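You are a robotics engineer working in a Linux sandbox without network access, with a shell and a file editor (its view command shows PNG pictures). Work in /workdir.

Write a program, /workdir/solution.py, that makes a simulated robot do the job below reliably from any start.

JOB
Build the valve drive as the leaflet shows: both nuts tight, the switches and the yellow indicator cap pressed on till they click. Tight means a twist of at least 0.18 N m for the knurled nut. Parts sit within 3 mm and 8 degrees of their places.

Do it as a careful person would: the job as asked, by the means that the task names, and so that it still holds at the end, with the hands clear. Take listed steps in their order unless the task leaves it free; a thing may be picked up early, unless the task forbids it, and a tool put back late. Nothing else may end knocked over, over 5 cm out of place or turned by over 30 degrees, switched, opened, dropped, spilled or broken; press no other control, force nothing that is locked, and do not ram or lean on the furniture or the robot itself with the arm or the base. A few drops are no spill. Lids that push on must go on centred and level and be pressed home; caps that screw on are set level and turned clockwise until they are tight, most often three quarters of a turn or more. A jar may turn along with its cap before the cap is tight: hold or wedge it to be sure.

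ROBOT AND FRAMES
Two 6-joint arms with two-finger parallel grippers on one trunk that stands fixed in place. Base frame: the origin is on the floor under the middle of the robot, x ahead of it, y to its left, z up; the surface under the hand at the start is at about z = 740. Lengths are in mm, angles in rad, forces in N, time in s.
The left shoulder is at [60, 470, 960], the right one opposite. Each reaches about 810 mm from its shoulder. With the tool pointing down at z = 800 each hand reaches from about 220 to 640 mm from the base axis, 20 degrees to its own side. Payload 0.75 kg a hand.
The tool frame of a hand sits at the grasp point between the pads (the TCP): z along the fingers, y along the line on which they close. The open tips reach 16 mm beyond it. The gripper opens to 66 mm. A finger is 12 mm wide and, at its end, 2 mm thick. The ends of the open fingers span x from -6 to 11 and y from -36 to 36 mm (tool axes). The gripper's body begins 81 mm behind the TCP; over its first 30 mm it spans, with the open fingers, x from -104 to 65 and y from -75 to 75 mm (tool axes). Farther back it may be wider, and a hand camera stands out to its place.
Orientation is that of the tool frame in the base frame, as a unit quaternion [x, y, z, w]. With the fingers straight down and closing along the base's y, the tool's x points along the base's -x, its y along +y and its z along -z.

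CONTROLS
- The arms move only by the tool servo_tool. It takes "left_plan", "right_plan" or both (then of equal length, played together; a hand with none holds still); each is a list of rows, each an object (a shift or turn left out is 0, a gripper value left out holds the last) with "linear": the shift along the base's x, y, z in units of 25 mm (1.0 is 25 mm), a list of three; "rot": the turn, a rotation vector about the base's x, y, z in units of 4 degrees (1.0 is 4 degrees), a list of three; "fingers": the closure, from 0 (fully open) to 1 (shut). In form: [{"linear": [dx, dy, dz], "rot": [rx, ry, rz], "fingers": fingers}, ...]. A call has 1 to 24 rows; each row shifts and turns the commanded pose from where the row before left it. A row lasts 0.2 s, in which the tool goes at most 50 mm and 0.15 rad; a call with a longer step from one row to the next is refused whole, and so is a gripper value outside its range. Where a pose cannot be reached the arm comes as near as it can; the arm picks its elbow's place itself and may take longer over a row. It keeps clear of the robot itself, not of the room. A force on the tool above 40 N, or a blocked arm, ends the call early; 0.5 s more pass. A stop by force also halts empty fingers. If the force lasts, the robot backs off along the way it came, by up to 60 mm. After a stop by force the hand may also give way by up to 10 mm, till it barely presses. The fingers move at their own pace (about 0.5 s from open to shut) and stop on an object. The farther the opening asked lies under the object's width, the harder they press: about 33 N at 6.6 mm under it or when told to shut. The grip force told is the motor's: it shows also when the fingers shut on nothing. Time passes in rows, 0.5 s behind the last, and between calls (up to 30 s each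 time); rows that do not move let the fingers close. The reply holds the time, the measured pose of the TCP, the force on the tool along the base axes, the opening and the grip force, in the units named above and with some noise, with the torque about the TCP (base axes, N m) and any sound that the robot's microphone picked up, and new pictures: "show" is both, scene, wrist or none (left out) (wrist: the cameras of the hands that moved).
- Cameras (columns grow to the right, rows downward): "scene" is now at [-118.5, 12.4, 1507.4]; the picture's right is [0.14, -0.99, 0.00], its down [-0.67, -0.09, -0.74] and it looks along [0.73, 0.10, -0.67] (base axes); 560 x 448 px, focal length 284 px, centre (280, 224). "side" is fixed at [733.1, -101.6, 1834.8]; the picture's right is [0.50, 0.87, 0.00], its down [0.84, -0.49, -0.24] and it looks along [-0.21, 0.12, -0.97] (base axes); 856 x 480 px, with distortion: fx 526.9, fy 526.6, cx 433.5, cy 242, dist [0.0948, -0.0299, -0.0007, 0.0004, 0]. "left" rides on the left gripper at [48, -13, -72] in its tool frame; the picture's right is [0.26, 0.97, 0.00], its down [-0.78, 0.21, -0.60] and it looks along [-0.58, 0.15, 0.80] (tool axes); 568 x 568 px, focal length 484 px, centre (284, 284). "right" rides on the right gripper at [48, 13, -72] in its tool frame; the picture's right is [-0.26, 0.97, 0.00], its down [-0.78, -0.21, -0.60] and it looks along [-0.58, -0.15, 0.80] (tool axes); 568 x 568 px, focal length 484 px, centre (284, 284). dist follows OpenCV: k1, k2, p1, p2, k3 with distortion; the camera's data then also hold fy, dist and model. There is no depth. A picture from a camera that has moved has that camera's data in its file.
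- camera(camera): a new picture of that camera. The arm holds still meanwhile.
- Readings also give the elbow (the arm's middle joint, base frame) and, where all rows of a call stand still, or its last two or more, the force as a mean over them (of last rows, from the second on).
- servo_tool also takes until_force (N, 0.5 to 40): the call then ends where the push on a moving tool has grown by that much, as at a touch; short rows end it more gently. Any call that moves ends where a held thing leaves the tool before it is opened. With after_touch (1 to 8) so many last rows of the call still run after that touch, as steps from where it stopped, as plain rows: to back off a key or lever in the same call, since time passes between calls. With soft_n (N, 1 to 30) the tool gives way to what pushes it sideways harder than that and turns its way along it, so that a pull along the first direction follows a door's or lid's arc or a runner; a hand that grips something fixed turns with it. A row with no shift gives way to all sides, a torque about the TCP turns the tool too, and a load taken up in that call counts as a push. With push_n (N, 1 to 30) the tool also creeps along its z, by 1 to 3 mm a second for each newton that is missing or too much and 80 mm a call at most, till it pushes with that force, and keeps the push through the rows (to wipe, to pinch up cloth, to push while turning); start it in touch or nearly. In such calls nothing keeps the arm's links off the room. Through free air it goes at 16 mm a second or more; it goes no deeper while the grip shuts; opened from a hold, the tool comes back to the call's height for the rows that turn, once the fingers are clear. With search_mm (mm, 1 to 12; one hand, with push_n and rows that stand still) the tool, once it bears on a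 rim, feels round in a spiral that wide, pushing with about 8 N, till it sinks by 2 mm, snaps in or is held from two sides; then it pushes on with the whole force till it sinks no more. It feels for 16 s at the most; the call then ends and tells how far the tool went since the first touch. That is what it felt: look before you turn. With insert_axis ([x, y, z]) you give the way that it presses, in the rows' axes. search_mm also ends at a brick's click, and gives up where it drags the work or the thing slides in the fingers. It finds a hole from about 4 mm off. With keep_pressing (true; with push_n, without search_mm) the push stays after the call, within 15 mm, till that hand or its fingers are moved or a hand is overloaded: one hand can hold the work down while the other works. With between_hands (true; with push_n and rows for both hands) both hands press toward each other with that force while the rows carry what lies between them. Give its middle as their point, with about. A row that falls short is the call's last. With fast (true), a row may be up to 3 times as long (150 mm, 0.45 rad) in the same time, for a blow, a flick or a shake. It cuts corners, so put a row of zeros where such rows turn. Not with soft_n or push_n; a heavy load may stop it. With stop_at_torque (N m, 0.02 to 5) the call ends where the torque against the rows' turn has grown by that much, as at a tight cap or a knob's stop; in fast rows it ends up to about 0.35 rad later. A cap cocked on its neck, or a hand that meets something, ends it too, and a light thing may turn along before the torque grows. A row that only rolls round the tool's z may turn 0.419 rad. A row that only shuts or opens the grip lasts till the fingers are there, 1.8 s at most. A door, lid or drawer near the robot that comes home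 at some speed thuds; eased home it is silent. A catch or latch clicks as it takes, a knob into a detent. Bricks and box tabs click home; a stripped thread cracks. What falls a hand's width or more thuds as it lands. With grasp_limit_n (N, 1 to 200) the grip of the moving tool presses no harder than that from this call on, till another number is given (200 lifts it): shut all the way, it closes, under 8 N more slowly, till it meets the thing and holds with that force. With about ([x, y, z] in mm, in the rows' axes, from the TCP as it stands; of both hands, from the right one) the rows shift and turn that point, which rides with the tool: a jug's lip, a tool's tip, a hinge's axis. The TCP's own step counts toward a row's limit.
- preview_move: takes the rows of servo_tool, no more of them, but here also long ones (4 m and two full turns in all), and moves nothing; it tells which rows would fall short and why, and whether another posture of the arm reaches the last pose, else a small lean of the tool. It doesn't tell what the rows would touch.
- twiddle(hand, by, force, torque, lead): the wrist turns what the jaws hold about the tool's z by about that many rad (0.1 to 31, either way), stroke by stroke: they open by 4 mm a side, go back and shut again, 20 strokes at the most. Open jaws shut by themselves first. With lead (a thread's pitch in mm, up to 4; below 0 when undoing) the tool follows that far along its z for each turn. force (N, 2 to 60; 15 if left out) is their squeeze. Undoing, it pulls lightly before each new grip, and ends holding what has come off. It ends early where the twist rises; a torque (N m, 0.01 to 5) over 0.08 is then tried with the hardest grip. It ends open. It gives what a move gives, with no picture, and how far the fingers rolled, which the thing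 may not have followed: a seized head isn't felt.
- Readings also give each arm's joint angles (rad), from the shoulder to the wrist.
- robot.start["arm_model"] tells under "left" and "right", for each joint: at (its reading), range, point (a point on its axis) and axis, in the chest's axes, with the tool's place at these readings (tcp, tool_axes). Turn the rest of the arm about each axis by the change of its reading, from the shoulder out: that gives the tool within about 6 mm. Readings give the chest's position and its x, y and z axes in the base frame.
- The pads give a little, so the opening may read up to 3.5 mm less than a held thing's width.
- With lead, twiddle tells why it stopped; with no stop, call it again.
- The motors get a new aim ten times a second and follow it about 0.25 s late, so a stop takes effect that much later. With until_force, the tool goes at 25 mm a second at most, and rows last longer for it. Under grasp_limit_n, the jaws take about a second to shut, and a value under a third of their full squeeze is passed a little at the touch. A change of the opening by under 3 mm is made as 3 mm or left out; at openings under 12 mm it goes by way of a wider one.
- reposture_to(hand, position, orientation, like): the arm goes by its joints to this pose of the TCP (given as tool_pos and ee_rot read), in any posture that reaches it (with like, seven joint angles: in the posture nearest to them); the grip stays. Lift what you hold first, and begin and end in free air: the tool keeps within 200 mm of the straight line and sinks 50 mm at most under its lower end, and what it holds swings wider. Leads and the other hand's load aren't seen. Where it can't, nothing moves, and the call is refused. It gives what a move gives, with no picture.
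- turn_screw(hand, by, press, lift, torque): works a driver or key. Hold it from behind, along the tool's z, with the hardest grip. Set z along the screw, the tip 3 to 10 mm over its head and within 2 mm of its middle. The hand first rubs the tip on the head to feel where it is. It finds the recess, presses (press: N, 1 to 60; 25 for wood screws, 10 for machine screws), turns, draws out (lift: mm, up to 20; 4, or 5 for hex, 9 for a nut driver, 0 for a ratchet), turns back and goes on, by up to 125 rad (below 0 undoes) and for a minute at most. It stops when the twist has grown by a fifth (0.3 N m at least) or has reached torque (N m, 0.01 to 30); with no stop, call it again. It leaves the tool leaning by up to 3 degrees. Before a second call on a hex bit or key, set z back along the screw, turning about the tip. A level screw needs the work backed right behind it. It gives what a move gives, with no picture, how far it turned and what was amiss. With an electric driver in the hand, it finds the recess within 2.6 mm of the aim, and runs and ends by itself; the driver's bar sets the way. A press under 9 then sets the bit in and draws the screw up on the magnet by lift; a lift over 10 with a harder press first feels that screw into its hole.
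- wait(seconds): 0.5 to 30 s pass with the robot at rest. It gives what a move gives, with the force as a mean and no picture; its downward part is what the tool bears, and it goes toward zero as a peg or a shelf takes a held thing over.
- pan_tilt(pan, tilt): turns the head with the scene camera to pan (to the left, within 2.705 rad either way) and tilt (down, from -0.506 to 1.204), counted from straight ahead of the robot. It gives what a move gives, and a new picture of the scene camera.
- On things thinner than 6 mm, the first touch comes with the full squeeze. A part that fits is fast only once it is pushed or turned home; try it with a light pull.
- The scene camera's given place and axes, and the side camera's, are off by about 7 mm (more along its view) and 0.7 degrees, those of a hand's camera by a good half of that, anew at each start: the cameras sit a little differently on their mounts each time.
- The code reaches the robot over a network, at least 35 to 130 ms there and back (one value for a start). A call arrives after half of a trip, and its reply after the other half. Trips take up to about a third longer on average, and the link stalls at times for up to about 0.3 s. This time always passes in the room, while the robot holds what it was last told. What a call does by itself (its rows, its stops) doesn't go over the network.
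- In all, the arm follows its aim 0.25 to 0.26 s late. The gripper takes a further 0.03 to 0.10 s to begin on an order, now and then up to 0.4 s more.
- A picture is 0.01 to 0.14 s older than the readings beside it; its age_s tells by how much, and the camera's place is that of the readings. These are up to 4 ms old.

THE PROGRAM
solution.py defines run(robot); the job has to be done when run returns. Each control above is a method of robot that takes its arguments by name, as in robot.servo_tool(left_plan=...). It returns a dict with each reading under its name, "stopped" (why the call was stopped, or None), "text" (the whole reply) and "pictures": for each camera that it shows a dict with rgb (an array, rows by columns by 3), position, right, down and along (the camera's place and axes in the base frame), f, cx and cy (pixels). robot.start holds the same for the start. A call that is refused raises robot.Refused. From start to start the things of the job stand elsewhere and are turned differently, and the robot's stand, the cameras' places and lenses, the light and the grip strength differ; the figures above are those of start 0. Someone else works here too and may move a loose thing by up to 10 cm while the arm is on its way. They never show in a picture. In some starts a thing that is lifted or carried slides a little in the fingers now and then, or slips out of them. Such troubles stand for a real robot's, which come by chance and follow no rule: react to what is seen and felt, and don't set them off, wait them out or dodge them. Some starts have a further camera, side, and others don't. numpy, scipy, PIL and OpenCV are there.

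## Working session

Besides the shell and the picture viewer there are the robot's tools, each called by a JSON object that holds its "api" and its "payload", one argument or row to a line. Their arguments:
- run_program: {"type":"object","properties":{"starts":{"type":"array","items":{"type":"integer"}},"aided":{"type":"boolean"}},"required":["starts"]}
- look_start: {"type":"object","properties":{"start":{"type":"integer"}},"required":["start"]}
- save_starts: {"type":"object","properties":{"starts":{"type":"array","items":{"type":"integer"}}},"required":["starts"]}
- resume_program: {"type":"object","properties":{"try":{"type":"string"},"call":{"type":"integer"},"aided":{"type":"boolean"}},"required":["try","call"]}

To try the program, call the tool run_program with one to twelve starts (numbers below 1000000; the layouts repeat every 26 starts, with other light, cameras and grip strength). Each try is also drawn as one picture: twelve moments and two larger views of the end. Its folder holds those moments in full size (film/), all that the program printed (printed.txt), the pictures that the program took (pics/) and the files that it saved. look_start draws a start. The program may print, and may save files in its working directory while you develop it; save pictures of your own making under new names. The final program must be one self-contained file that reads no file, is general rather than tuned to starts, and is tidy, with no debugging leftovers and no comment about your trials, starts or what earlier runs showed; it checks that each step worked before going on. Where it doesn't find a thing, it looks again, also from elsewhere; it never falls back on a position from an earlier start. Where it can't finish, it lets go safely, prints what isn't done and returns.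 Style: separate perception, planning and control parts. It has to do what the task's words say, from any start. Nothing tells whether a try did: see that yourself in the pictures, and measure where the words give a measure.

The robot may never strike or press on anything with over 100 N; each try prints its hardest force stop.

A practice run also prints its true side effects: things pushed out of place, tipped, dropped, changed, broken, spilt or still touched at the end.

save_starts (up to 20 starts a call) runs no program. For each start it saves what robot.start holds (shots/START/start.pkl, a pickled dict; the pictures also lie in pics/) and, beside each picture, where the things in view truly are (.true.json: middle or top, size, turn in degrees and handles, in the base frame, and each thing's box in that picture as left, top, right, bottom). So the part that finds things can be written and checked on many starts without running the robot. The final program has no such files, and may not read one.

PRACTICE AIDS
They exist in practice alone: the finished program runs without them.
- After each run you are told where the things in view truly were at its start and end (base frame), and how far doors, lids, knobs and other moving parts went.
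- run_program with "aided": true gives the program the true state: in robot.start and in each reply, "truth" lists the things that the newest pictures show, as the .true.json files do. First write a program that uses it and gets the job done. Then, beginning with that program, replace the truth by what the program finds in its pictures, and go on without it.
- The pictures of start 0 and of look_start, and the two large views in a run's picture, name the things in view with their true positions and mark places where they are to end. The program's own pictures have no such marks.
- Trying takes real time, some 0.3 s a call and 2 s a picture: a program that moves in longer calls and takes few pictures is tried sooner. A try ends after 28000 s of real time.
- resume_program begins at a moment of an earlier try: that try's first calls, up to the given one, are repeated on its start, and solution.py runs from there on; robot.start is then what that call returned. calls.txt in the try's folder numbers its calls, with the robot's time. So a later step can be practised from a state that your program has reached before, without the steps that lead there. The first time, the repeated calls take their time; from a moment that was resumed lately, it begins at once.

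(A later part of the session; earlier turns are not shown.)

```bash
cd /workdir; wc -l src/*; cat solution.py; cat src/s45*
```

```text
      0 src/__pycache__
    248 src/s10_geometry.py
    213 src/s20_models.py
    136 src/s22_job.py
     82 src/s25_kinematics.py
    279 src/s30_tracking.py
     91 src/s35_calibration.py
    129 src/s38_room.py
     59 src/s40_finding.py
    285 src/s42_spotting.py
    411 src/s45_planning.py
    262 src/s50_arm.py
    282 src/s55_eyes.py
    205 src/s60_handling.py
    196 src/s65_fastening.py
    110 src/s70_building.py
   2988 total
import sys; sys.path.insert(0,'/workdir/dev')
from full import *
def run(robot): go(robot,limit=1900)
from s42_spotting import *  # LINK

# =====================================================================================
# Planning: grasps, chains of regrasps, routes and viewpoints
# =====================================================================================

PICK_GAP, RELEASE_GAP, STROKE_GAP = 4.5, 3.0, 5.0        # between an opened finger and the part
HOOK_GAP = 9.0                           # between a part and the fingers that come down behind it
OVERHEAD = 22.0                          # between a part that is brought over the casting and its guide
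LOOK_BACK = 42.0                         # from a grasp to the pose that looks at it
ROLL_STROKES = (22, 19, 16, 11)          # of the pads that roll a nut down
ROLL_OPENING = 29.0
TOPPLE = 58 * DEG                        # a gear let go on its edge at this tilt falls flat
LENIENT = 1.22                           # limit of strain for a move that is under way
REGRASP = 3.0                            # cost of one more move, in units of strain


def grasp_at(point, azimuth, lean, ahead=4.3):
    """The leaning tool pose whose fingertips reach down to a point, and this far past it."""
    R = tool_axes(azimuth, lean)
    past = ahead * np.clip(lean / (45 * DEG), -1, 1) * rot_z(azimuth) @ X
    return pose(point + past + 5 * abs(np.sin(lean)) * Z - R @ TIP, R)


class Grasps:
    """All grasps of a kind of part: tool poses in its frame, by grasp and by symmetric copy."""

    def __init__(self, kind, tumbled):
        count = kind.copies or 36
        copies = np.array([pose(R=rot_z(2 * np.pi * i / count)) for i in range(count)])
        leans = range(-100, 101, 5) if kind is SWITCH else range(-32, 57, 4)
        depths = (4.3, 0.0) if tumbled or kind is SWITCH else (4.3,)
        rows = []
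        for order, (azimuths, width, points) in enumerate(kind.holds):
            makeshift = order > 0 and not kind.copies
            for azimuth, lean, (rank, point), ahead in itertools.product(azimuths, leans, enumerate(points), depths):
                cost = (lean / 35) ** 2 + 0.5 * rank + 0.4 * (ahead == 0) + 1.5 * makeshift
                rows.append((grasp_at(point, azimuth * DEG, lean * DEG, ahead), width, cost))
            # A part that has tumbled is gripped round its waist, from any side.
            waist = width if kind.copies else round(2 * kind.body.cylinders[:, 2].max())
            for azimuth, lean, ahead in itertools.product(azimuths, range(-180, 180, 8), depths * (tumbled and not makeshift)):
                R = tool_axes(azimuth * DEG, lean * DEG)
                rows.append((pose(kind.centre + points[0][1] * Y - R @ (TIP - ahead * Z), R), waist, 2.5 + (ahead == 0)))
        body_points = gripper_points("left", 0)[1]
        rows = [(copies @ T, *rest) for T, *rest in rows if kind.body.distance(apply(T, body_points)).min() > 8]
        self.poses, self.widths, self.costs = map(np.array, zip(*rows))


grasps_of = functools.lru_cache(None)(Grasps)


def backed_off(tools, distance=LOOK_BACK, upward=1.0):
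    """Tool poses moved away from a part: backward, and by this much of that upward."""
    way = upward * Z - tools[..., :3, 2]
    tools = tools.copy()
    tools[..., :3, 3] += distance * way / np.maximum(np.linalg.norm(way, axis=-1, keepdims=True), 1e-6)
    return tools


def centred(in_hand, planned):
    """Where closing fingers bring a part: the grasp's errors across the fingers are squeezed out."""
    error = gap(in_hand, planned)
    centre = apply(in_hand, apply(inv(planned), TIP))
    T = turned(in_hand, -error[3:] * [1, 0, 1], centre)
    return shifted(T, -centre[1] * Y)


def laid_flat(kind, T):
    """Pose T turned about the part's lowest corner till it lies level; the plate turns about its length only."""
    corners = apply(T, kind.body.corners())
    up = unit(Z - T[2, 0] * T[:3, 0]) if kind is TOP_PLATE else Z
    return turned(T, shortest_turn(T[:3, 2], up), corners[np.argmin(corners[:, 2])])


def toppled(kind, T):
    """The pose in which a part comes to rest when it is let go at pose T."""
    falls = kind in GEARS and abs(angle_between(T[:3, 2], Z) - TOPPLE) < DEG
    return laid_flat(kind, T) if falls or (kind is TOP_PLATE and abs(T[2, 1]) > DEG) else T


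def guises(part):
    """The poses that a part may be gripped as having, since the closing fingers tilt it a little."""
    poses = [part.pose]
    if 2 * DEG < angle_between(part.pose[:3, 2], Z) < 16 * DEG:
        poses.append(laid_flat(part.kind, part.pose))
    if part.kind is TOP_PLATE and part.pose[2, 3] > BENCH_Z + TRAY_FLOOR + 6.5:
        poses += [part.pose @ pose(R=rot_x(tilt * DEG)) for tilt in (6, -6)]
    return poses


class Transfer:
    """One hand takes the part with a grasp and sets it down, on its seat or on the bench."""

    def __init__(self, hand, width, grasp, goal, seated):
        self.hand, self.width, self.grasp, self.goal, self.seated = hand, width, grasp, goal, seated
        self.slant = pose()              # of the pose that the part is taken to have, from the one it has

    def tool(self, part):
        return part.pose @ self.slant @ self.grasp


class Planner:
    def __init__(self, room):
        self.room = room
        self.shunned = []                # (hand, tool pose) at which something has gone wrong

    def strain(self, hand, tools, limit=1.0):
        cost = strain(hand, tools, self.room.calibration.offsets(hand), limit)
        for T in (T for shunned_hand, T in self.shunned if shunned_hand == hand):
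            near = np.linalg.norm(tools[..., :3, 3] - T[:3, 3], axis=-1) < 12
            cost = cost + 2.0 * (near & ((tools[..., :3, :3] * T[:3, :3]).sum((-1, -2)) > 1 + 2 * np.cos(20 * DEG)))
        return cost

    def handling(self, hand, tools, lift, limit):
        """Strain at these poses and behind them; the hand also has to be able to go straight up from them."""
        raised = tools.copy()
        raised[..., 2, 3] += lift
        cost = self.strain(hand, tools, limit) + 0.3 * self.strain(hand, backed_off(tools), limit)
        return np.where(np.linalg.norm(wrist_of(hand, raised), axis=-1) < REACH + 15 * limit - 13, cost, np.inf)

    def crowding(self, hand, tools, width, finger_gap, without, lenient=False):
        """Cost of how near the gripper comes to other things at each of these poses, shut and opened."""
        closing = np.vstack([gripper_points(hand, width + share * finger_gap)[0] for share in (0, 1)])
        fingers = np.vstack([gripper_points(hand, width + 2 * finger_gap)[0], closing[closing[:, 2] > 5]])
        by_fingers = self.room.clearance(spread_out(tools, fingers), without).min(-1)
        by_body = self.room.clearance(spread_out(tools, gripper_points(hand, width)[1]), without).min(-1)
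        cost = (np.maximum(5 - by_fingers, 0) / 2.2) ** 2 + (np.maximum(18 - by_body, 0) / 7) ** 2
        return np.where((by_fingers > 0.6 - lenient) & (by_body > 6 - 2 * lenient), cost, np.inf)

    def efforts(self, hand, part, T, limit, finger_gap=None):
        """Cost of each grasp on the part at pose T; without a finger gap, other things are ignored."""
        grasps = grasps_of(part.kind, part.tumbled)
        tools = T @ grasps.poses
        tips = (spread_out(tools, TIP + np.array([-5 * X, 5 * X]))[..., 2].min(-1)
                - np.abs(tools[..., 2, 1]) * (grasps.widths[:, None] / 2 + PICK_GAP))
        floor = min(self.room.floor(apply(T, part.kind.centre)), apply(T, part.corners)[:, 2].min() + 0.5)
        above = (tips > floor + 0.3) & (tools[..., 2, 2] < -0.45)
        lowest = spread_out(tools[above], OUTERMOST)[..., 2].min(-1) - BENCH_Z - TRAY_FLOOR
        cost = np.full(above.shape, np.inf)
        cost[above] = (self.handling(hand, tools[above], self.room.lift(part, T, OVERHEAD), limit)
                       + np.where(lowest < 7, np.inf, (np.maximum(20 - lowest, 0) / 8) ** 2))
        if finger_gap is not None:
            for width in np.unique(grasps.widths):
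                chosen = np.isfinite(cost) & (grasps.widths == width)[:, None]
                cost[chosen] += self.crowding(hand, tools[chosen], width, finger_gap, part)
        return cost

    def free_spots(self, part, margin):
        """Points of the bench among and before the trays, how much room each has, and that area's sides."""
        room = self.room
        known = [*room.trays.values(), Thing(room.assembly, room.calibration.casting())]
        corners = np.vstack([apply(thing.pose, thing.corners) for thing in known])
        before = apply(room.edge, apply(inv(room.edge), corners) * [0, 1, 1] + 50 * X)
        outline = ConvexHull(np.vstack([corners, before])[:, :2])
        grid = lattice(*(np.arange(a, b, 14) for a, b in zip(outline.min_bound, outline.max_bound)), [BENCH_Z])
        grid = grid[(grid[:, :2] @ outline.equations[:, :2].T + outline.equations[:, 2]).max(-1) < -6]
        room_left = room.clearance(np.stack([grid + z * Z for z in (7, 20, 35)]), part).min(0)
        return grid[room_left > margin], room_left[room_left > margin], outline.equations

    def resting_poses(self, part):
        """Poses in which the part could be set down, within reach of either hand or both."""
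        kind = part.kind
        if kind is TOP_PLATE:
            return self.plate_rests(part)
        lies = kind.lies if part.tumbled or kind in (WHEEL, SWITCH) else kind.lies[:1]
        lies = [lie for lie in lies if lie[2, 2] > -0.95 and abs(lie[2, 0]) < (0.9 if kind is SWITCH else 2)]
        if part.tumbled and kind in GEARS:
            down = rot_y(-TOPPLE) @ -Z
            lies.append(lying(down, kind.centre, ((kind.body.corners() - kind.centre) @ down).max() - 1))
        extent = max(np.linalg.norm(apply(lie, part.corners)[:, :2], axis=1).max() for lie in lies)
        grid, room_left, _ = self.free_spots(part, min(extent + 7, FAR - 1))
        reach = np.array([np.linalg.norm(grid[:, :2] - SHOULDER[hand][:2], axis=1) for hand in HANDS])
        merits = room_left - np.maximum(reach.min(0) - 480, 0) / 10 - np.maximum(330 - grid[:, 0], 0) / 10
        merits = merits - np.maximum(np.vstack([reach.max(0) - 600, reach - 450]), 0) / 10
        poses = []
        for which in (0, 1, 2, 0, 0, 1, 2, 0, 0, 0, 0, 0, 0, 0)[:14 if len(lies) == 1 else 9]:
            if np.isfinite(merits).any():
                spot = grid[np.argmax(merits[which])]
                merits[:, np.linalg.norm(grid - spot, axis=1) < 50] = -np.inf
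                poses += [pose([*spot[:2], self.room.floor(spot)], rot_z(yaw)) @ lie for lie in lies
                          for yaw in np.arange(12 if kind.copies or lie[2, 2] < 0.9 else 1) * np.pi / 6]
        return poses

    def plate_rests(self, plate):
        """Poses in which both long edges of the plate lie firmly on the bench, a tray or its rims."""
        room = self.room
        grid, _, sides = self.free_spots(plate, -FAR)
        poses = np.array([pose(spot, rot_z(yaw)) for spot in grid for yaw in np.arange(12) * np.pi / 12])
        ends = spread_out(poses, lattice((-110, 110), (-26, 26), [0]))[..., :2]
        poses = poses[(ends @ sides[:, :2].T + sides[:, 2]).max((1, 2)) < 70]
        for xs, ys, least in ((range(-100, 101, 50), [0], 27), (range(-110, 111, 11), range(-26, 27, 13), 7)):
            footprints = spread_out(poses, lattice(xs, ys, [TRAY_RIM]))
            poses = poses[room.clearance(footprints, plate, *room.trays.values()).min(-1) > least]
        xs, slopes, rests = np.arange(-114, 115, 2.0), np.arange(-6, 7) * 0.5 * DEG, {}
        underside = lattice(xs, (-20, 20, -30, -10, 0, 10, 30), [0]).reshape(len(xs), -1, 3)
        for T in np.random.default_rng(0).permutation(poses):
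            cell = tuple(np.round(np.r_[T[:2, 3] / 45, 10 * T[:2, 0]]))
            if cell in rests:
                continue
            lifts = room.ground(apply(T, underside)) - slopes[:, None, None] * xs[:, None]
            best = np.argmin(lifts.max((1, 2)))
            touching = lifts[best, :, :2] > lifts[best].max() - 0.7
            if all(touching[np.abs(xs - middle) < 46].any(0).all() for middle in (-61, 61)):
                rests[cell] = pose([*T[:2, 3], lifts[best].max()], T[:3, :3] @ rot_y(-slopes[best]))
        return [T @ pose(R=rot_z(turn)) for T in rests.values() for turn in (0, np.pi)]

    def transfer(self, part, seat):
        """The first move of the cheapest chain that brings the part to its seat, or None."""
        actual = part.pose
        for taken_as in guises(part):
            part.pose = taken_as
            move = self._first_move(part, seat)
            part.pose = actual
            if move:
                move.slant = inv(actual) @ taken_as
                return move
        return None

    def _first_move(self, part, seat):
        best = self._chain(part, [part.pose, seat], 1.0)
        within_reach = any(np.isfinite(self.efforts(hand, part, part.pose, 1.13)).any() for hand in HANDS)
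        if within_reach and (best is None or best[0] > 2 * REGRASP):
            poses = [part.pose, seat] + self.resting_poses(part)
            best = self._chain(part, poses, 1.0) or self._chain(part, poses, 1.13)

    def _chain(self, part, poses, limit):
        """Cost and first move of the cheapest way from pose 0 to pose 1; collisions are tested only as needed."""
        grasps, exact = grasps_of(part.kind, part.tumbled), {}
        starts = poses[:2] + [toppled(part.kind, T) for T in poses[2:]]

        def costs(T, hand, finger_gap=None):
            return self.efforts(hand, part, T, limit, finger_gap).astype(np.float32)

        def table(places):
            return np.array([[costs(T, hand).min(1) + grasps.costs / 2 for hand in HANDS] for T in places], np.float32)
        leave = table(poses)
        take = np.array([row if T is start else table([start])[0] for row, T, start in zip(leave, poses, starts)])
        leave[1] += grasps.costs / 2
        moves = np.array([(leave + row).min((1, 2)) for row in take]) + REGRASP
        while True:
            onward = np.where(np.arange(len(poses)) == 1, 0, np.inf)
            for _ in range(5):
                onward = np.minimum(onward, (moves + onward).min(1))
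            if not np.isfinite(onward[0]):
                return None
            legs, a = [], 0
            while a != 1:
                b = int(np.argmin(moves[a] + onward))
                legs.append((a, b, *np.unravel_index(np.argmin(take[a] + leave[b]), take[a].shape)))
                a = b
            untested = {(i, h) for a, b, h, _ in legs for i in (a, b) if (i, h) not in exact}
            if not untested:
                _, b, h, index = legs[0]
                taken, left = (grasps.poses[index, np.argmin(exact[i, h][index])] for i in (0, b))
                return onward[0], Transfer(HANDS[h], grasps.widths[index], taken, poses[b] @ left @ inv(taken), b == 1)
            for i, h in untested:
                exact[i, h] = costs(poses[i], HANDS[h], RELEASE_GAP if i == 1 else PICK_GAP)
                leave[i, h] = exact[i, h].min(1) + grasps.costs / (1 + (i != 1))
                take[i, h] = leave[i, h] if starts[i] is poses[i] else take[i, h]
                moves[i], moves[:, i] = ((rows + row).min((1, 2)) + REGRASP for rows, row in ((leave, take[i]), (take, leave[i])))

    def slide_cost(self, part, shift):
        """How far off and how cramped a part lies after a slide; infinite if something is in its way."""
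        far = max(min(norm((part.middle + shift - SHOULDER[hand])[:2]) for hand in HANDS) - 500, 0) / 8
        if part.kind is TOP_PLATE:
            return far
        skin = apply(part.pose, np.vstack([part.corners, part.body.points[::3]]))
        gaps = self.room.clearance(skin + np.linspace(0, 1, 9)[:, None, None] * shift, part).min(1)
        on_bench = apply(inv(self.room.edge), part.middle + shift)[0] > part.kind.radius + 15
        return far + max(15 - gaps[-1], 0) / 2 if on_bench and gaps.min() > min(gaps[0], 2) - 0.7 else np.inf

    def hooking(self, part):
        """The hand, its pose behind a part, its opening and the shift that slides the part nearer or free; or None."""
        options, corners = [], apply(part.pose, part.corners)
        opening = round(min(0.6 * part.kind.radius, 50))
        for turn, length in itertools.product(range(90, 450, 180 if part.kind is TOP_PLATE else 30), (40, 28, 16)):
            back = rot_z(heading(part.pose[:3, 0]) + turn * DEG) @ X
            outcome = self.slide_cost(part, (HOOK_GAP - length) * back)
            behind = part.middle + (((corners - part.middle) @ back).max() + HOOK_GAP + 2) * back
            for aside in (0, -1, 1) if np.isfinite(outcome) else ():
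                place = behind + aside * opening / 2 * np.cross(Z, back)
                track = lattice(range(-length - 8, 9, 2), (-opening / 2, opening / 2), [0]) @ rot_z(-heading(back))
                place[2], heights = self.room.ground(place + track).max(), np.arange(4, 24)
                inside = apply(inv(part.pose), place - 14 * back + heights[:, None] * Z)
                catch = heights[part.body.distance(inside) < 0]
                for hand, lean in itertools.product(HANDS, range(8, 53, 6)) if len(catch) else ():
                    azimuth = bearing(hand, place)
                    R = tool_axes(azimuth + wrap(heading(back) - azimuth, np.pi), lean * DEG)
                    T = pose(place + (1.5 + 5 * np.sin(lean * DEG)) * Z - R @ TIP, R)
                    tools = np.array([shifted(T, -share * length * back) for share in (0, 0.5, 1)])
                    cost = self.handling(hand, tools, 30, 1.0).max()
                    fingers = apply(inv(part.pose) @ T, gripper_points(hand, opening)[0])
                    if np.isfinite(cost) and part.body.distance(fingers).min() > 1:
                        cost += 0.3 * self.crowding(hand, tools, opening, 0, part).max() + (lean / 30) ** 2
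                        cost += outcome + 1.5 * max(7 - catch.max(), 0) + 0.3 * abs(aside)
                        options.append((cost, (hand, T, opening, -length * back)))
        return cheapest(options)

    def can_grip(self, hand, tool, width, finger_gap, part):
        crowding = self.crowding(hand, tool[None], width, finger_gap, part, True)[0]
        return bool(np.isfinite(self.strain(hand, tool, LENIENT) + crowding))

    def placement(self, hand, part, in_hand, width, goals, finger_gap):
        """Of these poses for a held part and their symmetric copies, the easiest one, or None."""
        copies = part.kind.copies or 72
        goals = np.array([goal @ pose(R=rot_z(2 * np.pi * i / copies)) for goal in goals for i in range(copies)])
        tools = goals @ inv(in_hand)
        cost = self.handling(hand, tools, self.room.lift(part, goals[0], OVERHEAD), LENIENT)
        cost[tools[:, 2, 2] > -0.35] = np.inf
        easiest = [i for i in np.argsort(cost)[:150] if np.isfinite(cost[i])]
        if not easiest:
            return None
        cost = cost[easiest] + self.crowding(hand, tools[easiest], width, finger_gap, part, True)
        return goals[easiest[np.argmin(cost)]] if np.isfinite(cost.min()) else None

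    def stroke(self, nut, place, longest=300 * DEG):
        """The hand, the grasp and the clockwise angle of the best stroke for screwing a nut down, or None."""
        count, best = 120, (0.0, None)
        most = round(longest / (2 * np.pi) * count)
        for hand, lean in itertools.product(HANDS, range(0, 69, 4)):
            grasp = grasp_at((4.0 if lean < 14 else 5.0) * Z, 0, lean * DEG)
            grasps = np.array([pose(R=rot_z(-2 * np.pi * i / count)) for i in range(count)]) @ grasp
            cost = np.maximum(self.strain(hand, place @ grasps), 0.5 * self.strain(hand, backed_off(place @ grasps), LENIENT))
            easy = cost < 2.4
            if min(easy.sum(), most) * (1 - lean / 130) <= best[0]:
                continue
            cost[~easy] = np.inf
            cost[easy] += 3 * self.crowding(hand, place @ grasps[easy], NUT_WIDTH, STROKE_GAP, nut)
            for first in np.flatnonzero(cost < 3):
                run = np.roll(cost, -first)[:most]
                length = int(np.argmax(np.r_[run > 3, True]))
                merit = (length - 1) * (1 - lean / 130) / (1 + 0.3 * run[:length].mean() + 0.15 * run[:length].max())
                if length > 4 and merit > best[0]:
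                    best = merit, (hand, grasps[first], 2 * np.pi * (length - 1) / count)
        return best[1]

    def rolling(self, nut, place):
        """The hand, its first pose in the nut's frame and its way, to roll a nut between open pads; or None."""
        options = []
        for hand, lean, turn, length in itertools.product(HANDS, range(40, 69, 4), range(-40, 41, 8), ROLL_STROKES):
            azimuth = bearing(hand, place[:3, 3]) + turn * DEG - heading(place[:3, 0])
            R, way = tool_axes(azimuth, lean * DEG), length * rot_z(azimuth) @ X
            first = pose((2.5 + 5 * np.sin(lean * DEG)) * Z - R @ TIP, R)
            tools = place @ np.array([shifted(first, share * way) for share in (0, 0.5, 1)])
            cost = self.strain(hand, tools, 1.1).max() + ROLL_STROKES[0] / length
            edge_rise = (length - 5 * np.cos(lean * DEG)) * np.tan((79 - lean) * DEG)      # of the pads, at the nut
            if np.isfinite(cost) and edge_rise < 9.5:
                cost += self.crowding(hand, tools, ROLL_OPENING, 5, nut).max()
                options.append((cost + ((lean - 50) / 12) ** 2 + (turn / 30) ** 2, (hand, first, way)))
        return cheapest(options)

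    def pressing(self, part):
        """The hand, its pose in the part's frame and its lowest point, to press a part home from above; or None."""
        height, opening, azimuths = PRESSED[part.kind]
        options = []
        for hand, (rank, azimuth), lean in itertools.product(HANDS, enumerate(azimuths), range(-24, 49, 8)):
            R, point = tool_axes(azimuth * DEG, lean * DEG), TIP + 4.5 * np.sign(lean) * X
            T = pose(height * Z - R @ point, R)
            cost = self.handling(hand, part.pose @ T, 8, 1.0)
            if np.isfinite(cost):
                cost += self.crowding(hand, (part.pose @ T)[None], opening, 0, part)[0]
                options.append((cost + (lean / 25) ** 2 + 0.15 * rank * (part.kind is SWITCH), (hand, T, point)))
        return cheapest(options)

    def lookout(self, hand, tool, opening):
        """A free pose behind a grasp from which to look at it, and the widest free opening there."""
        for distance, upward, wide in itertools.product((LOOK_BACK, 58, 75), (0.35, 1.0), (FULL_OPENING, opening)):
            T = backed_off(tool, distance, upward)
            skin = apply(T, np.vstack(gripper_points(hand, round(wide))))
            if np.isfinite(self.strain(hand, T)) and self.room.clearance(skin).min() > 9:
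                return T, wide
        return backed_off(tool), opening

    def viewpoint(self, hand, target, distance, lean=-10 * DEG, turn=0.0, lowest=BENCH_Z + 90):
        """A free tool pose whose camera sees the target past the fingertips, as near as may be to the wish."""
        mount = nominal_mount(hand)[:3, 3]
        aim = mount + distance * unit(np.array([-0.41, -mount[1] / 110, 0.91]))
        wishes = sorted(itertools.product(range(9), (0, -1, 1, -2, 2, -3, 3)), key=lambda w: w[0] + 1.3 * abs(w[1]))
        axes = [tool_axes(bearing(hand, target) + turn + 0.3 * b, lean + 0.13 * a) for a, b in wishes]
        tools = np.array([pose(target - R @ aim, R) for R in axes])
        points = np.vstack(gripper_points(hand, FULL_OPENING))
        for T in tools[self.strain(hand, tools) < 0.8]:
            skin = apply(T, points)
            if skin[:, 2].min() > lowest and self.room.clearance(skin).min() > 20:
                return T
        return None

    def route(self, hand, start, goal, points, without):
        """Joint angles of a way on which these points of the tool pass over everything, or None."""
        offsets = self.room.calibration.offsets(hand)

        def lowest_clearance(a, b):
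            count = int(np.abs(b - a).max() / 0.03) + 2
            skin = spread_out(np.array([forward(hand, q + offsets) for q in np.linspace(a, b, count)]), points)
            return np.minimum(self.room.clearance(skin, without), skin[..., 2] - BENCH_Z - TRAY_FLOOR).min(1)

        def raised(q, height):
            T = forward(hand, q + offsets)
            wrist = wrist_of(hand, T)
            lift = (height - apply(T, TIP)[2]) / norm(wrist[:2])
            return inverse(hand, shifted(T, rot(unit(np.cross(wrist, Z)) * lift) @ wrist - wrist)) - offsets
        straight = lowest_clearance(start, goal)
        if straight.min() >= min(22, straight[0] - 1, straight[-1] - 1) and np.median(straight) >= 22:
            return [goal]
        top = max(apply(forward(hand, q + offsets), TIP)[2] for q in (start, goal))
        for lift in (0, 20, 40, 65, 95, 130, 170, 220, 280):
            a, b = raised(start, top + lift), raised(goal, top + lift)
            if lowest_clearance(a, b).min() >= 22:
                return [a, b, goal]
        return Nonewc: src/__pycache__: Is a directory
```

```bash
cd /workdir; cat src/s50* src/s60*
```

```text
from s45_planning import *  # LINK

# =====================================================================================
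# Control: one arm, moved in spite of its friction and sag
# =====================================================================================

ROW_TURN = 0.14          # the most that a plain row turns the tool


def log(*a):  # LINK
    pass  # LINK


class Setback(Exception):
    """A move did not go as planned, and its step has to be taken up anew."""


class Arm:
    """Turns true poses into servo rows, and learns how far each joint lags its command."""

    def __init__(self, robot, hand, planner):
        self.robot, self.hand, self.planner = robot, hand, planner
        self.room, self.calibration = planner.room, planner.room.calibration
        self.other = None
        self.bias = np.zeros((2, 6))               # what lag_of misses, for falling and for rising angles
        self.held, self.width = None, 0.0
        self.gripped = self.in_hand = None         # its pose in the tool frame, as gripped and as last seen
        self.stopped, self.clicked = None, False
        self.mountings = []                        # how far from its nominal place the robot reports the camera
        self.read(robot.start)
        self.anchor()

    def read(self, reply):
        hand = self.hand
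        self.reading = pose(reply[hand + "_tool_pos"], Rotation.from_quat(reply[hand + "_ee_rot"]).as_matrix())
        self.joints = inverse(hand, self.reading)
        self.opening = float(reply[hand + "_gripper_width"])
        self.force = np.array(reply[hand + "_force"], float)
        self.torque = np.array(reply[hand + "_wrist_torque"], float)

    def anchor(self):
        """The robot has set the commanded pose itself, to about where the arm is."""
        self.command, self.synced = forward(self.hand, self.joints + self.lead(self.joints, 0)), False

    def take(self, reply):
        self.stopped = reply["stopped"] or ("out of reach" if "out of reach" in reply["text"] else None)
        self.clicked |= any(sound in str(reply.get("heard")) for sound in ("snap", "click"))
        for arm in (self, self.other):
            arm.read(reply)
            if self.stopped:
                arm.anchor()
        part = self.held
        if part:
            part.pose = self.tool @ self.in_hand
            if self.opening < self.width - 5:
                self.held = None
                self.room.lose(part)
                raise Setback("the %s slipped out of the fingers" % part.kind.name)

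    @property
    def tool(self):
        return self.calibration.tool(self.hand, self.joints)

    def joints_for(self, T):
        return inverse(self.hand, T) - self.calibration.offsets(self.hand)

    def sync(self):
        """Make the command known again after the robot has changed it. Only in free air."""
        if self.synced:
            return
        goal = forward(self.hand, self.joints + self.lead(self.joints, 0))
        try:
            reply = self.robot.reposture_to(hand=self.hand, position=goal[:3, 3].tolist(),
                                            orientation=Rotation.from_matrix(goal[:3, :3]).as_quat().tolist(),
                                            like=np.insert(self.joints, 2, 0.0).tolist())
        except self.robot.Refused:
            log("sync refused")  # LINK
            return
        self.command, self.synced = goal, True
        self.other.anchor()
        self.take(reply)

    def play(self, commands, opening=None, **options):
        """Send one row for each commanded pose; False if the robot stopped early."""
        for first in range(0, len(commands), 24):
            rows = []
            for command in commands[first:first + 24]:
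                step = gap(command, self.command)
                rows.append({"linear": (step[:3] / 25).tolist(), "rot": (step[3:] / (4 * DEG)).tolist()})
                self.command = command
            if opening is not None and first == 0:
                rows[0]["fingers"] = float(np.clip(1 - opening / FULL_OPENING, 0, 1))
            try:
                self.take(self.robot.servo_tool(**{self.hand + "_plan": rows}, **options))
            except self.robot.Refused as refusal:
                self.anchor()
                raise Setback("the robot refused a move: %s" % refusal) from None
            if self.stopped:
                return False
        return True

    def grip(self, opening):
        return self.play([self.command], opening)

    def spaced(self, joint_path, stride, swing=ROW_TURN):
        """Commanded poses along a path of commanded joint angles, at most a stride and a swing apart."""
        fine = [self.command]
        joint_path = [inverse(self.hand, self.command)] + list(joint_path)
        for a, b in zip(joint_path, joint_path[1:]):
            count = int(np.abs(b - a).max() / 0.02) + 1
            fine += [forward(self.hand, a + (b - a) * (i + 1) / count) for i in range(count)]
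        steps = np.array([gap(b, a) for a, b in zip(fine, fine[1:])])
        way = np.r_[0, np.cumsum(np.maximum(np.linalg.norm(steps[:, :3], axis=1) / stride,
                                            np.linalg.norm(steps[:, 3:], axis=1) / swing) + 1e-9)]
        commands = []
        for mark in np.linspace(0, way[-1], int(way[-1]) + 2)[1:]:
            i = min(np.searchsorted(way, mark) - 1, len(steps) - 1)
            commands.append(nudged(fine[i], steps[i] * (mark - way[i]) / (way[i + 1] - way[i])))
        return commands

    def lead(self, joints, sense):
        """Command minus angle of joints that are moving in this sense (-1 to 1)."""
        sag, friction = lag_of(joints)
        return sag + self.bias.mean(0) + sense * (friction + (self.bias[1] - self.bias[0]) / 2)

    def leaning(self):
        """In which sense the command is now drawing each joint, as a share of its friction."""
        sag, friction = lag_of(self.joints)
        return (inverse(self.hand, self.command) - self.joints - sag - self.bias.mean(0)) / friction

    def led(self, joint_path):
        """The commands that take the joints along the path, each led by its lag; and how each moved last."""
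        resting = np.clip(self.leaning(), -0.8, 0.8)
        reached, commands, sense = self.joints.copy(), [], np.zeros(6)
        for joints in joint_path:
            sense = np.where(np.abs(joints - reached) > 1e-3, np.sign(joints - reached), sense)
            moving = (np.abs(joints - reached) > 1e-3) | ((joints - reached) * sense > 0)
            reached = np.where(moving, joints, reached)
            commands.append(reached + self.lead(reached, np.where(sense != 0, sense, resting)))
        return commands, sense

    def follow(self, joint_path, stride=45.0, opening=None, free=True, swing=ROW_TURN, rest=0, **options):
        """Move through joint angles. In free air, the error at the end teaches the lag."""
        before = self.joints
        commands, sense = self.led(joint_path)
        commands = self.spaced(commands, stride, swing)
        last = gap(commands[-1], ([self.command] + commands)[-2])
        rest = max(rest, int(np.searchsorted([5, 14, 25], max(norm(last[:3]), 200 * norm(last[3:])))))
        if swing > ROW_TURN:
            options["fast"] = True
        if not self.play(commands + commands[-1:] * rest, opening, **options):
            return False
        if free:
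            short = sense * (joint_path[-1] - self.joints) > 0
            slid = short | (sense * (self.joints - before) > 2e-3) | ((sense != 0) & (len(joint_path) > 1))
            surprise = slid * (inverse(self.hand, self.command) - self.joints - self.lead(self.joints, sense))
            shares = 0.65 + 0.35 * np.outer([-1, 1], sense)
            self.bias = 0.98 * self.bias + 0.3 * shares * np.clip(surprise, -0.008, 0.008)
            stray = forward(self.hand, self.joints, True)[1][:, :5] @ surprise[:5]
            if norm(stray[:3]) > 11 or norm(stray[3:]) > 0.04:
                log("surprise", surprise * 1e3, stray[:3])  # LINK
                self.synced = False
            if norm(stray[:3]) > 45 or norm(stray[3:]) > 0.25:
                self.anchor()
                return False
        return True

    def give(self, joints, force, point):
        """How far the soft joints yield when a point of the tool exerts a force (room's axes)."""
        T, J = forward(self.hand, joints + self.calibration.offsets(self.hand), True)
        return J.T @ np.r_[force, np.cross(T[:3, :3] @ point, force)] / STIFFNESS

    def push(self, force, point, at=None, stride=8.0):
        """Press a point of the tool against what it touches, at this tool pose."""
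        joints = self.joints if at is None else self.joints_for(at)
        give = self.give(joints, force, point)
        goal = joints + give + self.lead(joints, np.clip(give / lag_of(joints)[1] * 3, -1, 1))
        commands = self.spaced([goal], stride)
        return self.play(commands + commands[-1:])

    def rub(self, tools, forces):
        """Go through tool poses, about one a row, while the fingertips press with these forces."""
        path = [self.joints_for(T) for T in tools]
        commands = [self.command]
        for joints, led, force in zip(path, self.led(path)[0], forces):
            start = commands[-1]
            step = gap(forward(self.hand, led + self.give(joints, force, TIP)), start)
            count = int(max(norm(step[:3]) / 45, norm(step[3:]) / ROW_TURN)) + 1
            commands += [nudged(start, step * (i + 1) / count) for i in range(count)]
        return self.play(commands[1:])

    def straight(self, goal):
        """Joint angles along the straight way to a pose."""
        start = self.tool
        step = gap(goal, start)
        count = int(max(norm(step[:3]) / 8, norm(step[3:]) / 0.08)) + 1
        return [self.joints_for(nudged(start, step * (i + 1) / count)) for i in range(count)]

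    def move(self, goal, stride=25.0, opening=None, free=True):
        return self.follow(self.straight(goal), stride, opening, free)

    def skin(self, opening):
        """Points on the gripper and on what it holds (tool frame)."""
        points = list(gripper_points(self.hand, round(opening)))
        if self.held:
            points.append(apply(self.in_hand, np.vstack([self.held.corners, self.held.body.points[::3]])))
        return np.vstack(points)

    def travel(self, goal, opening=None):
        """Go to a pose over everything that is in the way."""
        for _ in range(2):
            self.sync()
            skin = self.skin(max(self.opening, opening or 0))
            path = self.planner.route(self.hand, self.joints, self.joints_for(goal), skin, self.held)
            if path is None:
                raise Setback("no free way for the %s hand" % self.hand)
            if not self.follow(path, opening=opening):
                self.planner.shunned.append((self.hand, goal))
                raise Setback("the %s hand was stopped on its way" % self.hand)
            if self.synced:
                break

    def settle(self, goal, point=TIP, side=0.7, height=1.5, turn=1.0 * DEG, tries=2):
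        """Bring a point of the tool onto its place under goal, by the joints that stick least."""
        scale = 1 / np.array([side, side, height, turn, turn, turn])
        for attempt in range(tries + 1):
            T, J = forward(self.hand, self.joints + self.calibration.offsets(self.hand), True)
            J[:3] -= skew(T[:3, :3] @ point) @ J[3:]
            error = np.r_[apply(goal, point) - apply(T, point), gap(goal, T)[3:]] * scale
            if max(norm(error[:2]), abs(error[2]), norm(error[3:])) < 1:
                return True
            if attempt == tries:
                return False
            lead = self.leaning()
            options = []
            for used in ([0, 3, 4, 5], [0, 2, 3, 4, 5], [0, 1, 3, 4, 5], [0, 1, 2, 3, 4, 5]):
                A = J[:, used] * scale[:, None]
                change = np.zeros(6)
                change[used] = np.linalg.solve(A.T @ A + np.eye(len(used)) / 0.05 ** 2, A.T @ error)
                reversals = (change * lead < 0) @ [0, 0.9, 0.35, 0, 0, 0]
                options.append((norm(error - (J @ change) * scale) + reversals + 0.1 * len(used), change))
            if not self.follow([self.joints + cheapest(options)]):
                return False

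    def picture(self):
        """A new picture of this hand's camera, placed by the calibration."""
        picture = Picture(self.robot.camera(camera=self.hand)["pictures"][self.hand])
        self.mountings.append(gap(inv(self.reading) @ picture.reading, nominal_mount(self.hand)))
        reported = nudged(nominal_mount(self.hand), np.median(self.mountings[-25:], 0))
        self.joints = inverse(self.hand, picture.reading @ inv(reported))
        picture.hand, picture.joints = self.hand, self.joints
        self.calibration.drift(self.hand, self.joints)
        mount = self.calibration.mount(self.hand)
        picture.camera = self.tool @ mount
        picture.blockers.append((finger_solids(self.opening), inv(mount), 0.6))
        return picture


def both_arms(robot, planner):
    left, right = (Arm(robot, hand, planner) for hand in HANDS)
    left.other, right.other = right, left
    return {"left": left, "right": right}
from s55_eyes import *  # LINK

# =====================================================================================
# Control: picking parts up, setting them down and guiding them onto their seats
# =====================================================================================

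HOVER = 5.0              # between a held part and the top of its guide


class Handler:
    def __init__(self, eyes):
        self.eyes, self.planner = eyes, eyes.planner
        self.room, self.calibration = eyes.room, eyes.calibration
        self.picked_at = None
        self.misses = 0                  # how often in a row the fingers have not got hold of a part
        self.balks = 0                   # how often in a row a part has not come down where it was to stand

    def pick(self, part, transfer):
        """Look at the part from behind the grasp, grip it and lift it."""
        arm, width = self.eyes.use(transfer.hand), transfer.width
        opening = min(width + 2 * PICK_GAP, FULL_OPENING)
        for _ in range(3):
            planned = transfer.tool(part)
            arm.travel(*self.planner.lookout(arm.hand, planned, opening))
            if not self.eyes.inspect(self.eyes.snap(arm), part):
                self.fail(arm, planned, "the %s is not where it was" % part.kind.name)
            tool = transfer.tool(part)
            log("look", gap(tool, planned) * [1, 1, 1, 57, 57, 57], part.quality)  # LINK
            if not self.planner.can_grip(arm.hand, tool, width, PICK_GAP, part):
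                raise Setback("the %s cannot be gripped as planned" % part.kind.name)
            if norm(gap(tool, planned)[:3]) < 9:
                break
        self.misses += 1
        arm.move(backed_off(tool, 30), opening=opening)
        if not (arm.move(tool, 12) and arm.settle(tool, side=1.3, height=1.0, turn=1.5 * DEG)):
            off = apply(arm.tool, TIP) - apply(tool, TIP)
            if arm.stopped or off[2] > 2.3 or norm(off[:2]) > 2.8 + part.kind.radius / 50:
                log("at grasp", gap(arm.tool, tool) * [1, 1, 1, 57, 57, 57], arm.force)  # LINK
                arm.move(backed_off(tool))
                self.fail(arm, tool, "the fingers did not get round the %s" % part.kind.name)
        in_hand = inv(arm.tool) @ part.pose
        arm.grip(0)
        log("closed", arm.opening, width, gap(arm.tool, tool) * [1, 1, 1, 57, 57, 57])  # LINK
        if not width - 4 < arm.opening < width + 0.3:
            arm.grip(opening)
            arm.move(backed_off(tool))
            self.fail(arm, tool, "the fingers did not close on the %s" % part.kind.name)
        arm.held, arm.width, part.fast, self.picked_at, self.misses = part, width, False, arm.tool, 0
        arm.in_hand = arm.gripped = centred(in_hand, inv(transfer.grasp))
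        arm.move(shifted(arm.tool, self.room.lift(part, part.pose, HOVER) * Z), 12)
        self.eyes.check_hold(arm, self.eyes.snap(arm))
        return arm

    def fail(self, arm, tool, reason):
        self.planner.shunned.append((arm.hand, tool))
        raise Setback(reason)

    def release(self, arm, finger_gap):
        """Open the fingers and go back to where the part can be seen."""
        part, opening = arm.held, min(arm.width + 2 * finger_gap, FULL_OPENING)
        part.pose, arm.held = arm.tool @ arm.in_hand, None
        arm.grip(opening)
        T, wide = self.planner.lookout(arm.hand, arm.tool, opening)
        arm.move(T, 14)
        if wide > opening:
            arm.grip(wide)

    def placement(self, arm, goals, finger_gap):
        return self.planner.placement(arm.hand, arm.held, arm.in_hand, arm.width, goals, finger_gap)

    def set_down(self, arm, goals):
        """Stand the held part in one of these poses, or else back where it came from."""
        part = arm.held
        for _ in range(3):
            goal, gripped = self.placement(arm, goals, PICK_GAP), arm.gripped
            if goal is None:
                goal = self.placement(arm, self.planner.resting_poses(part), PICK_GAP)
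            tool = self.picked_at if goal is None else goal @ inv(arm.in_hand)
            arm.travel(shifted(tool, 22 * Z))
            self.eyes.check_hold(arm, self.eyes.snap(arm))
            if arm.gripped is gripped:
                break
        tool = tool if goal is None else goal @ inv(arm.in_hand)
        arm.move(shifted(tool, 5 * Z), 10)
        for depth in (1.5, 4.0, 6.5):
            arm.move(shifted(tool, -depth * Z), 4, free=False)
            log("down", depth, gap(arm.tool, tool) * [1, 1, 1, 57, 57, 57])  # LINK
            if arm.stopped or arm.tool[2, 3] > tool[2, 3] - depth + 1.5:
                break
        self.balks = self.balks + 1 if arm.tool[2, 3] > tool[2, 3] + 7 else 0
        if 0 < self.balks < 3:
            self.fail(arm, tool, "the %s did not come down to the bench" % part.kind.name)
        self.release(arm, PICK_GAP)
        part.pose = toppled(part.kind, part.pose if goal is None else goal)
        self.eyes.inspect(self.eyes.snap(arm), part)

    def drag(self, part):
        """Slide a part a little nearer or into the open, with the fingertips behind it; False if there is no way."""
        self.misses = 0
        if not self.eyes.examine(part):
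            raise Setback("the %s is not where it was" % part.kind.name)
        plan = self.planner.hooking(part)
        if plan is None:
            return False
        hand, tool, opening, pull = plan
        arm = self.eyes.use(hand)
        arm.travel(shifted(tool, 30 * Z), opening)
        log("drag", hand, angle_between(tool[:3, 2], -Z) / DEG, pull)  # LINK
        if arm.move(tool, 10):
            arm.settle(tool, side=3.0, height=1.5, turn=3 * DEG)
        if arm.stopped or norm(apply(arm.tool, TIP) - apply(tool, TIP)) > 5:
            arm.move(shifted(tool, 30 * Z))
            self.fail(arm, tool, "the fingers did not get behind the %s" % part.kind.name)
        arm.move(shifted(tool, pull), 6, free=False)
        slid = (arm.tool[:3, 3] - tool[:3, 3]) @ unit(pull) - HOOK_GAP
        part.pose = shifted(part.pose, max(slid, 0) * unit(pull))
        arm.move(shifted(arm.tool, -4 * unit(pull)), 6, free=False)
        arm.move(shifted(arm.tool, 30 * Z), 12)
        self.room.lose(part)             # it has turned and tilted on its way, so it has to be found anew
        self.room.trays[part.kind.side].quality = 0.0
        return True

    def over(self, arm, rest, height):
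        """The tool's pose with the held part at this height over its place (casting's frame)."""
        return self.calibration.casting() @ shifted(rest, (height - rest[2, 3]) * Z) @ inv(arm.in_hand)

    def height(self, arm):
        return self.room.on_casting(arm.tool @ arm.in_hand)[2, 3]

    def look_down(self, arm):
        picture = self.eyes.snap(arm)
        self.eyes.check_hold(arm, picture)
        self.calibration.loosen(0.4)
        return self.eyes.learn_casting(picture)

    def bring_over(self, arm, step):
        """Carry the held part to high over its seat; the pose (casting's frame) in which it is to be put on."""
        for _ in range(4):
            goal, gripped = self.placement(arm, [self.calibration.casting() @ step.rest], RELEASE_GAP), arm.gripped
            if goal is None:
                raise Setback("the %s cannot be put on as it is held" % step.kind.name)
            rest = self.room.on_casting(goal)
            arm.travel(self.over(arm, rest, max(self.room.top() + 12, step.entries[0] + OVERHEAD)))
            self.look_down(arm)
            if arm.gripped is gripped:
                break
        return rest

    def lower(self, arm, rest, height, stride, free=False):
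        arm.move(self.over(arm, rest, height), stride, free=free)
        log("lower", height - rest[2, 3], gap(self.room.on_casting(arm.tool @ arm.in_hand), rest) * [1, 1, 1, 57, 57, 57], arm.force, arm.stopped or "")  # LINK

    def thread(self, arm, step, rest, leeway):
        """Lower the held part onto its guides, helping it in where it catches; False if it stays caught."""
        floor, foot = rest[2, 3], arm.in_hand[:3, 3]
        stages = [(max(entry - 7, floor - 2), (entry - 1.5 + max(entry - 7, floor)) / 2, 4) for entry in step.entries]
        if step.entries[-1] > floor + 20:
            stages.append((step.entries[-1] - 15, step.entries[-1] - 11, 6))
        for height, passed, stride in stages + [(floor - 2, floor + 2.5, 8)]:
            if self.height(arm) > height + 2.8:
                self.lower(arm, rest, height, stride)
            if self.height(arm) > passed + leeway:
                arm.push(-8 * Z, foot)
                log("helped", gap(self.room.on_casting(arm.tool @ arm.in_hand), rest) * [1, 1, 1, 57, 57, 57], arm.force)  # LINK
                if self.height(arm) > passed + leeway:
                    return False
        return True

    def put_on(self, arm, step):
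        """Guide the held part onto its place, trying anew beside where it catches. It stays in the fingers."""
        rest, gripped, hover = self.bring_over(arm, step), arm.gripped, step.entries[0] + HOVER
        for attempt in range(8):
            aimed = shifted(rest, (0, 0, 1.0, 1.0, 1.0, 1.8, 1.8, 1.8)[attempt] * rot_z(2.2 * attempt) @ X)
            self.lower(arm, aimed, hover + 1, 10, True)
            in_view = self.look_down(arm)
            if arm.gripped is not gripped and norm(gap(self.over(arm, rest, hover), arm.tool)[3:]) > 5 * DEG:
                self.lower(arm, self.room.on_casting(arm.tool @ arm.in_hand), self.room.top() + 12, 12, True)
                rest, gripped = self.bring_over(arm, step), arm.gripped
                continue
            arm.settle(self.over(arm, aimed, hover), arm.in_hand[:3, 3], side=1.0, height=2.5)
            log("aim", attempt, gap(self.room.on_casting(arm.tool @ arm.in_hand), rest) * [1, 1, 1, 57, 57, 57])  # LINK
            arm.clicked = False
            done = self.thread(arm, step, aimed, 0.2 * attempt)
            self.calibration.loosen(0.5)
            if done:
                return
            self.lower(arm, aimed, hover + 6, 10)
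            arm.sync()
            if not in_view:
                self.lower(arm, rest, self.room.top() + 12, 12, True)
                self.eyes.relocate_casting(arm.hand)
                rest, gripped = self.bring_over(arm, step), arm.gripped
        self.lower(arm, rest, self.room.top() + 12, 12, True)
        self.fail(arm, self.over(arm, rest, rest[2, 3]), "the %s does not go onto its seat" % step.kind.name)

    def free_hands(self):
        """Set down what is held, and take the fingers up out of whatever they are near."""
        for arm in self.eyes.arms.values():
            if arm.held:
                arm.move(shifted(arm.tool, self.room.lift(arm.held, arm.held.pose, HOVER) * Z), 12)
                self.set_down(arm, self.planner.resting_poses(arm.held))
            elif self.room.clearance(apply(arm.tool, arm.skin(arm.opening))).min() < 8:
                if arm.opening < FULL_OPENING - 1 and self.room.clearance(apply(arm.tool, arm.skin(arm.opening))).min() < 1:
                    arm.grip(arm.opening + 2 * RELEASE_GAP)
                arm.move(backed_off(arm.tool), 14)
```

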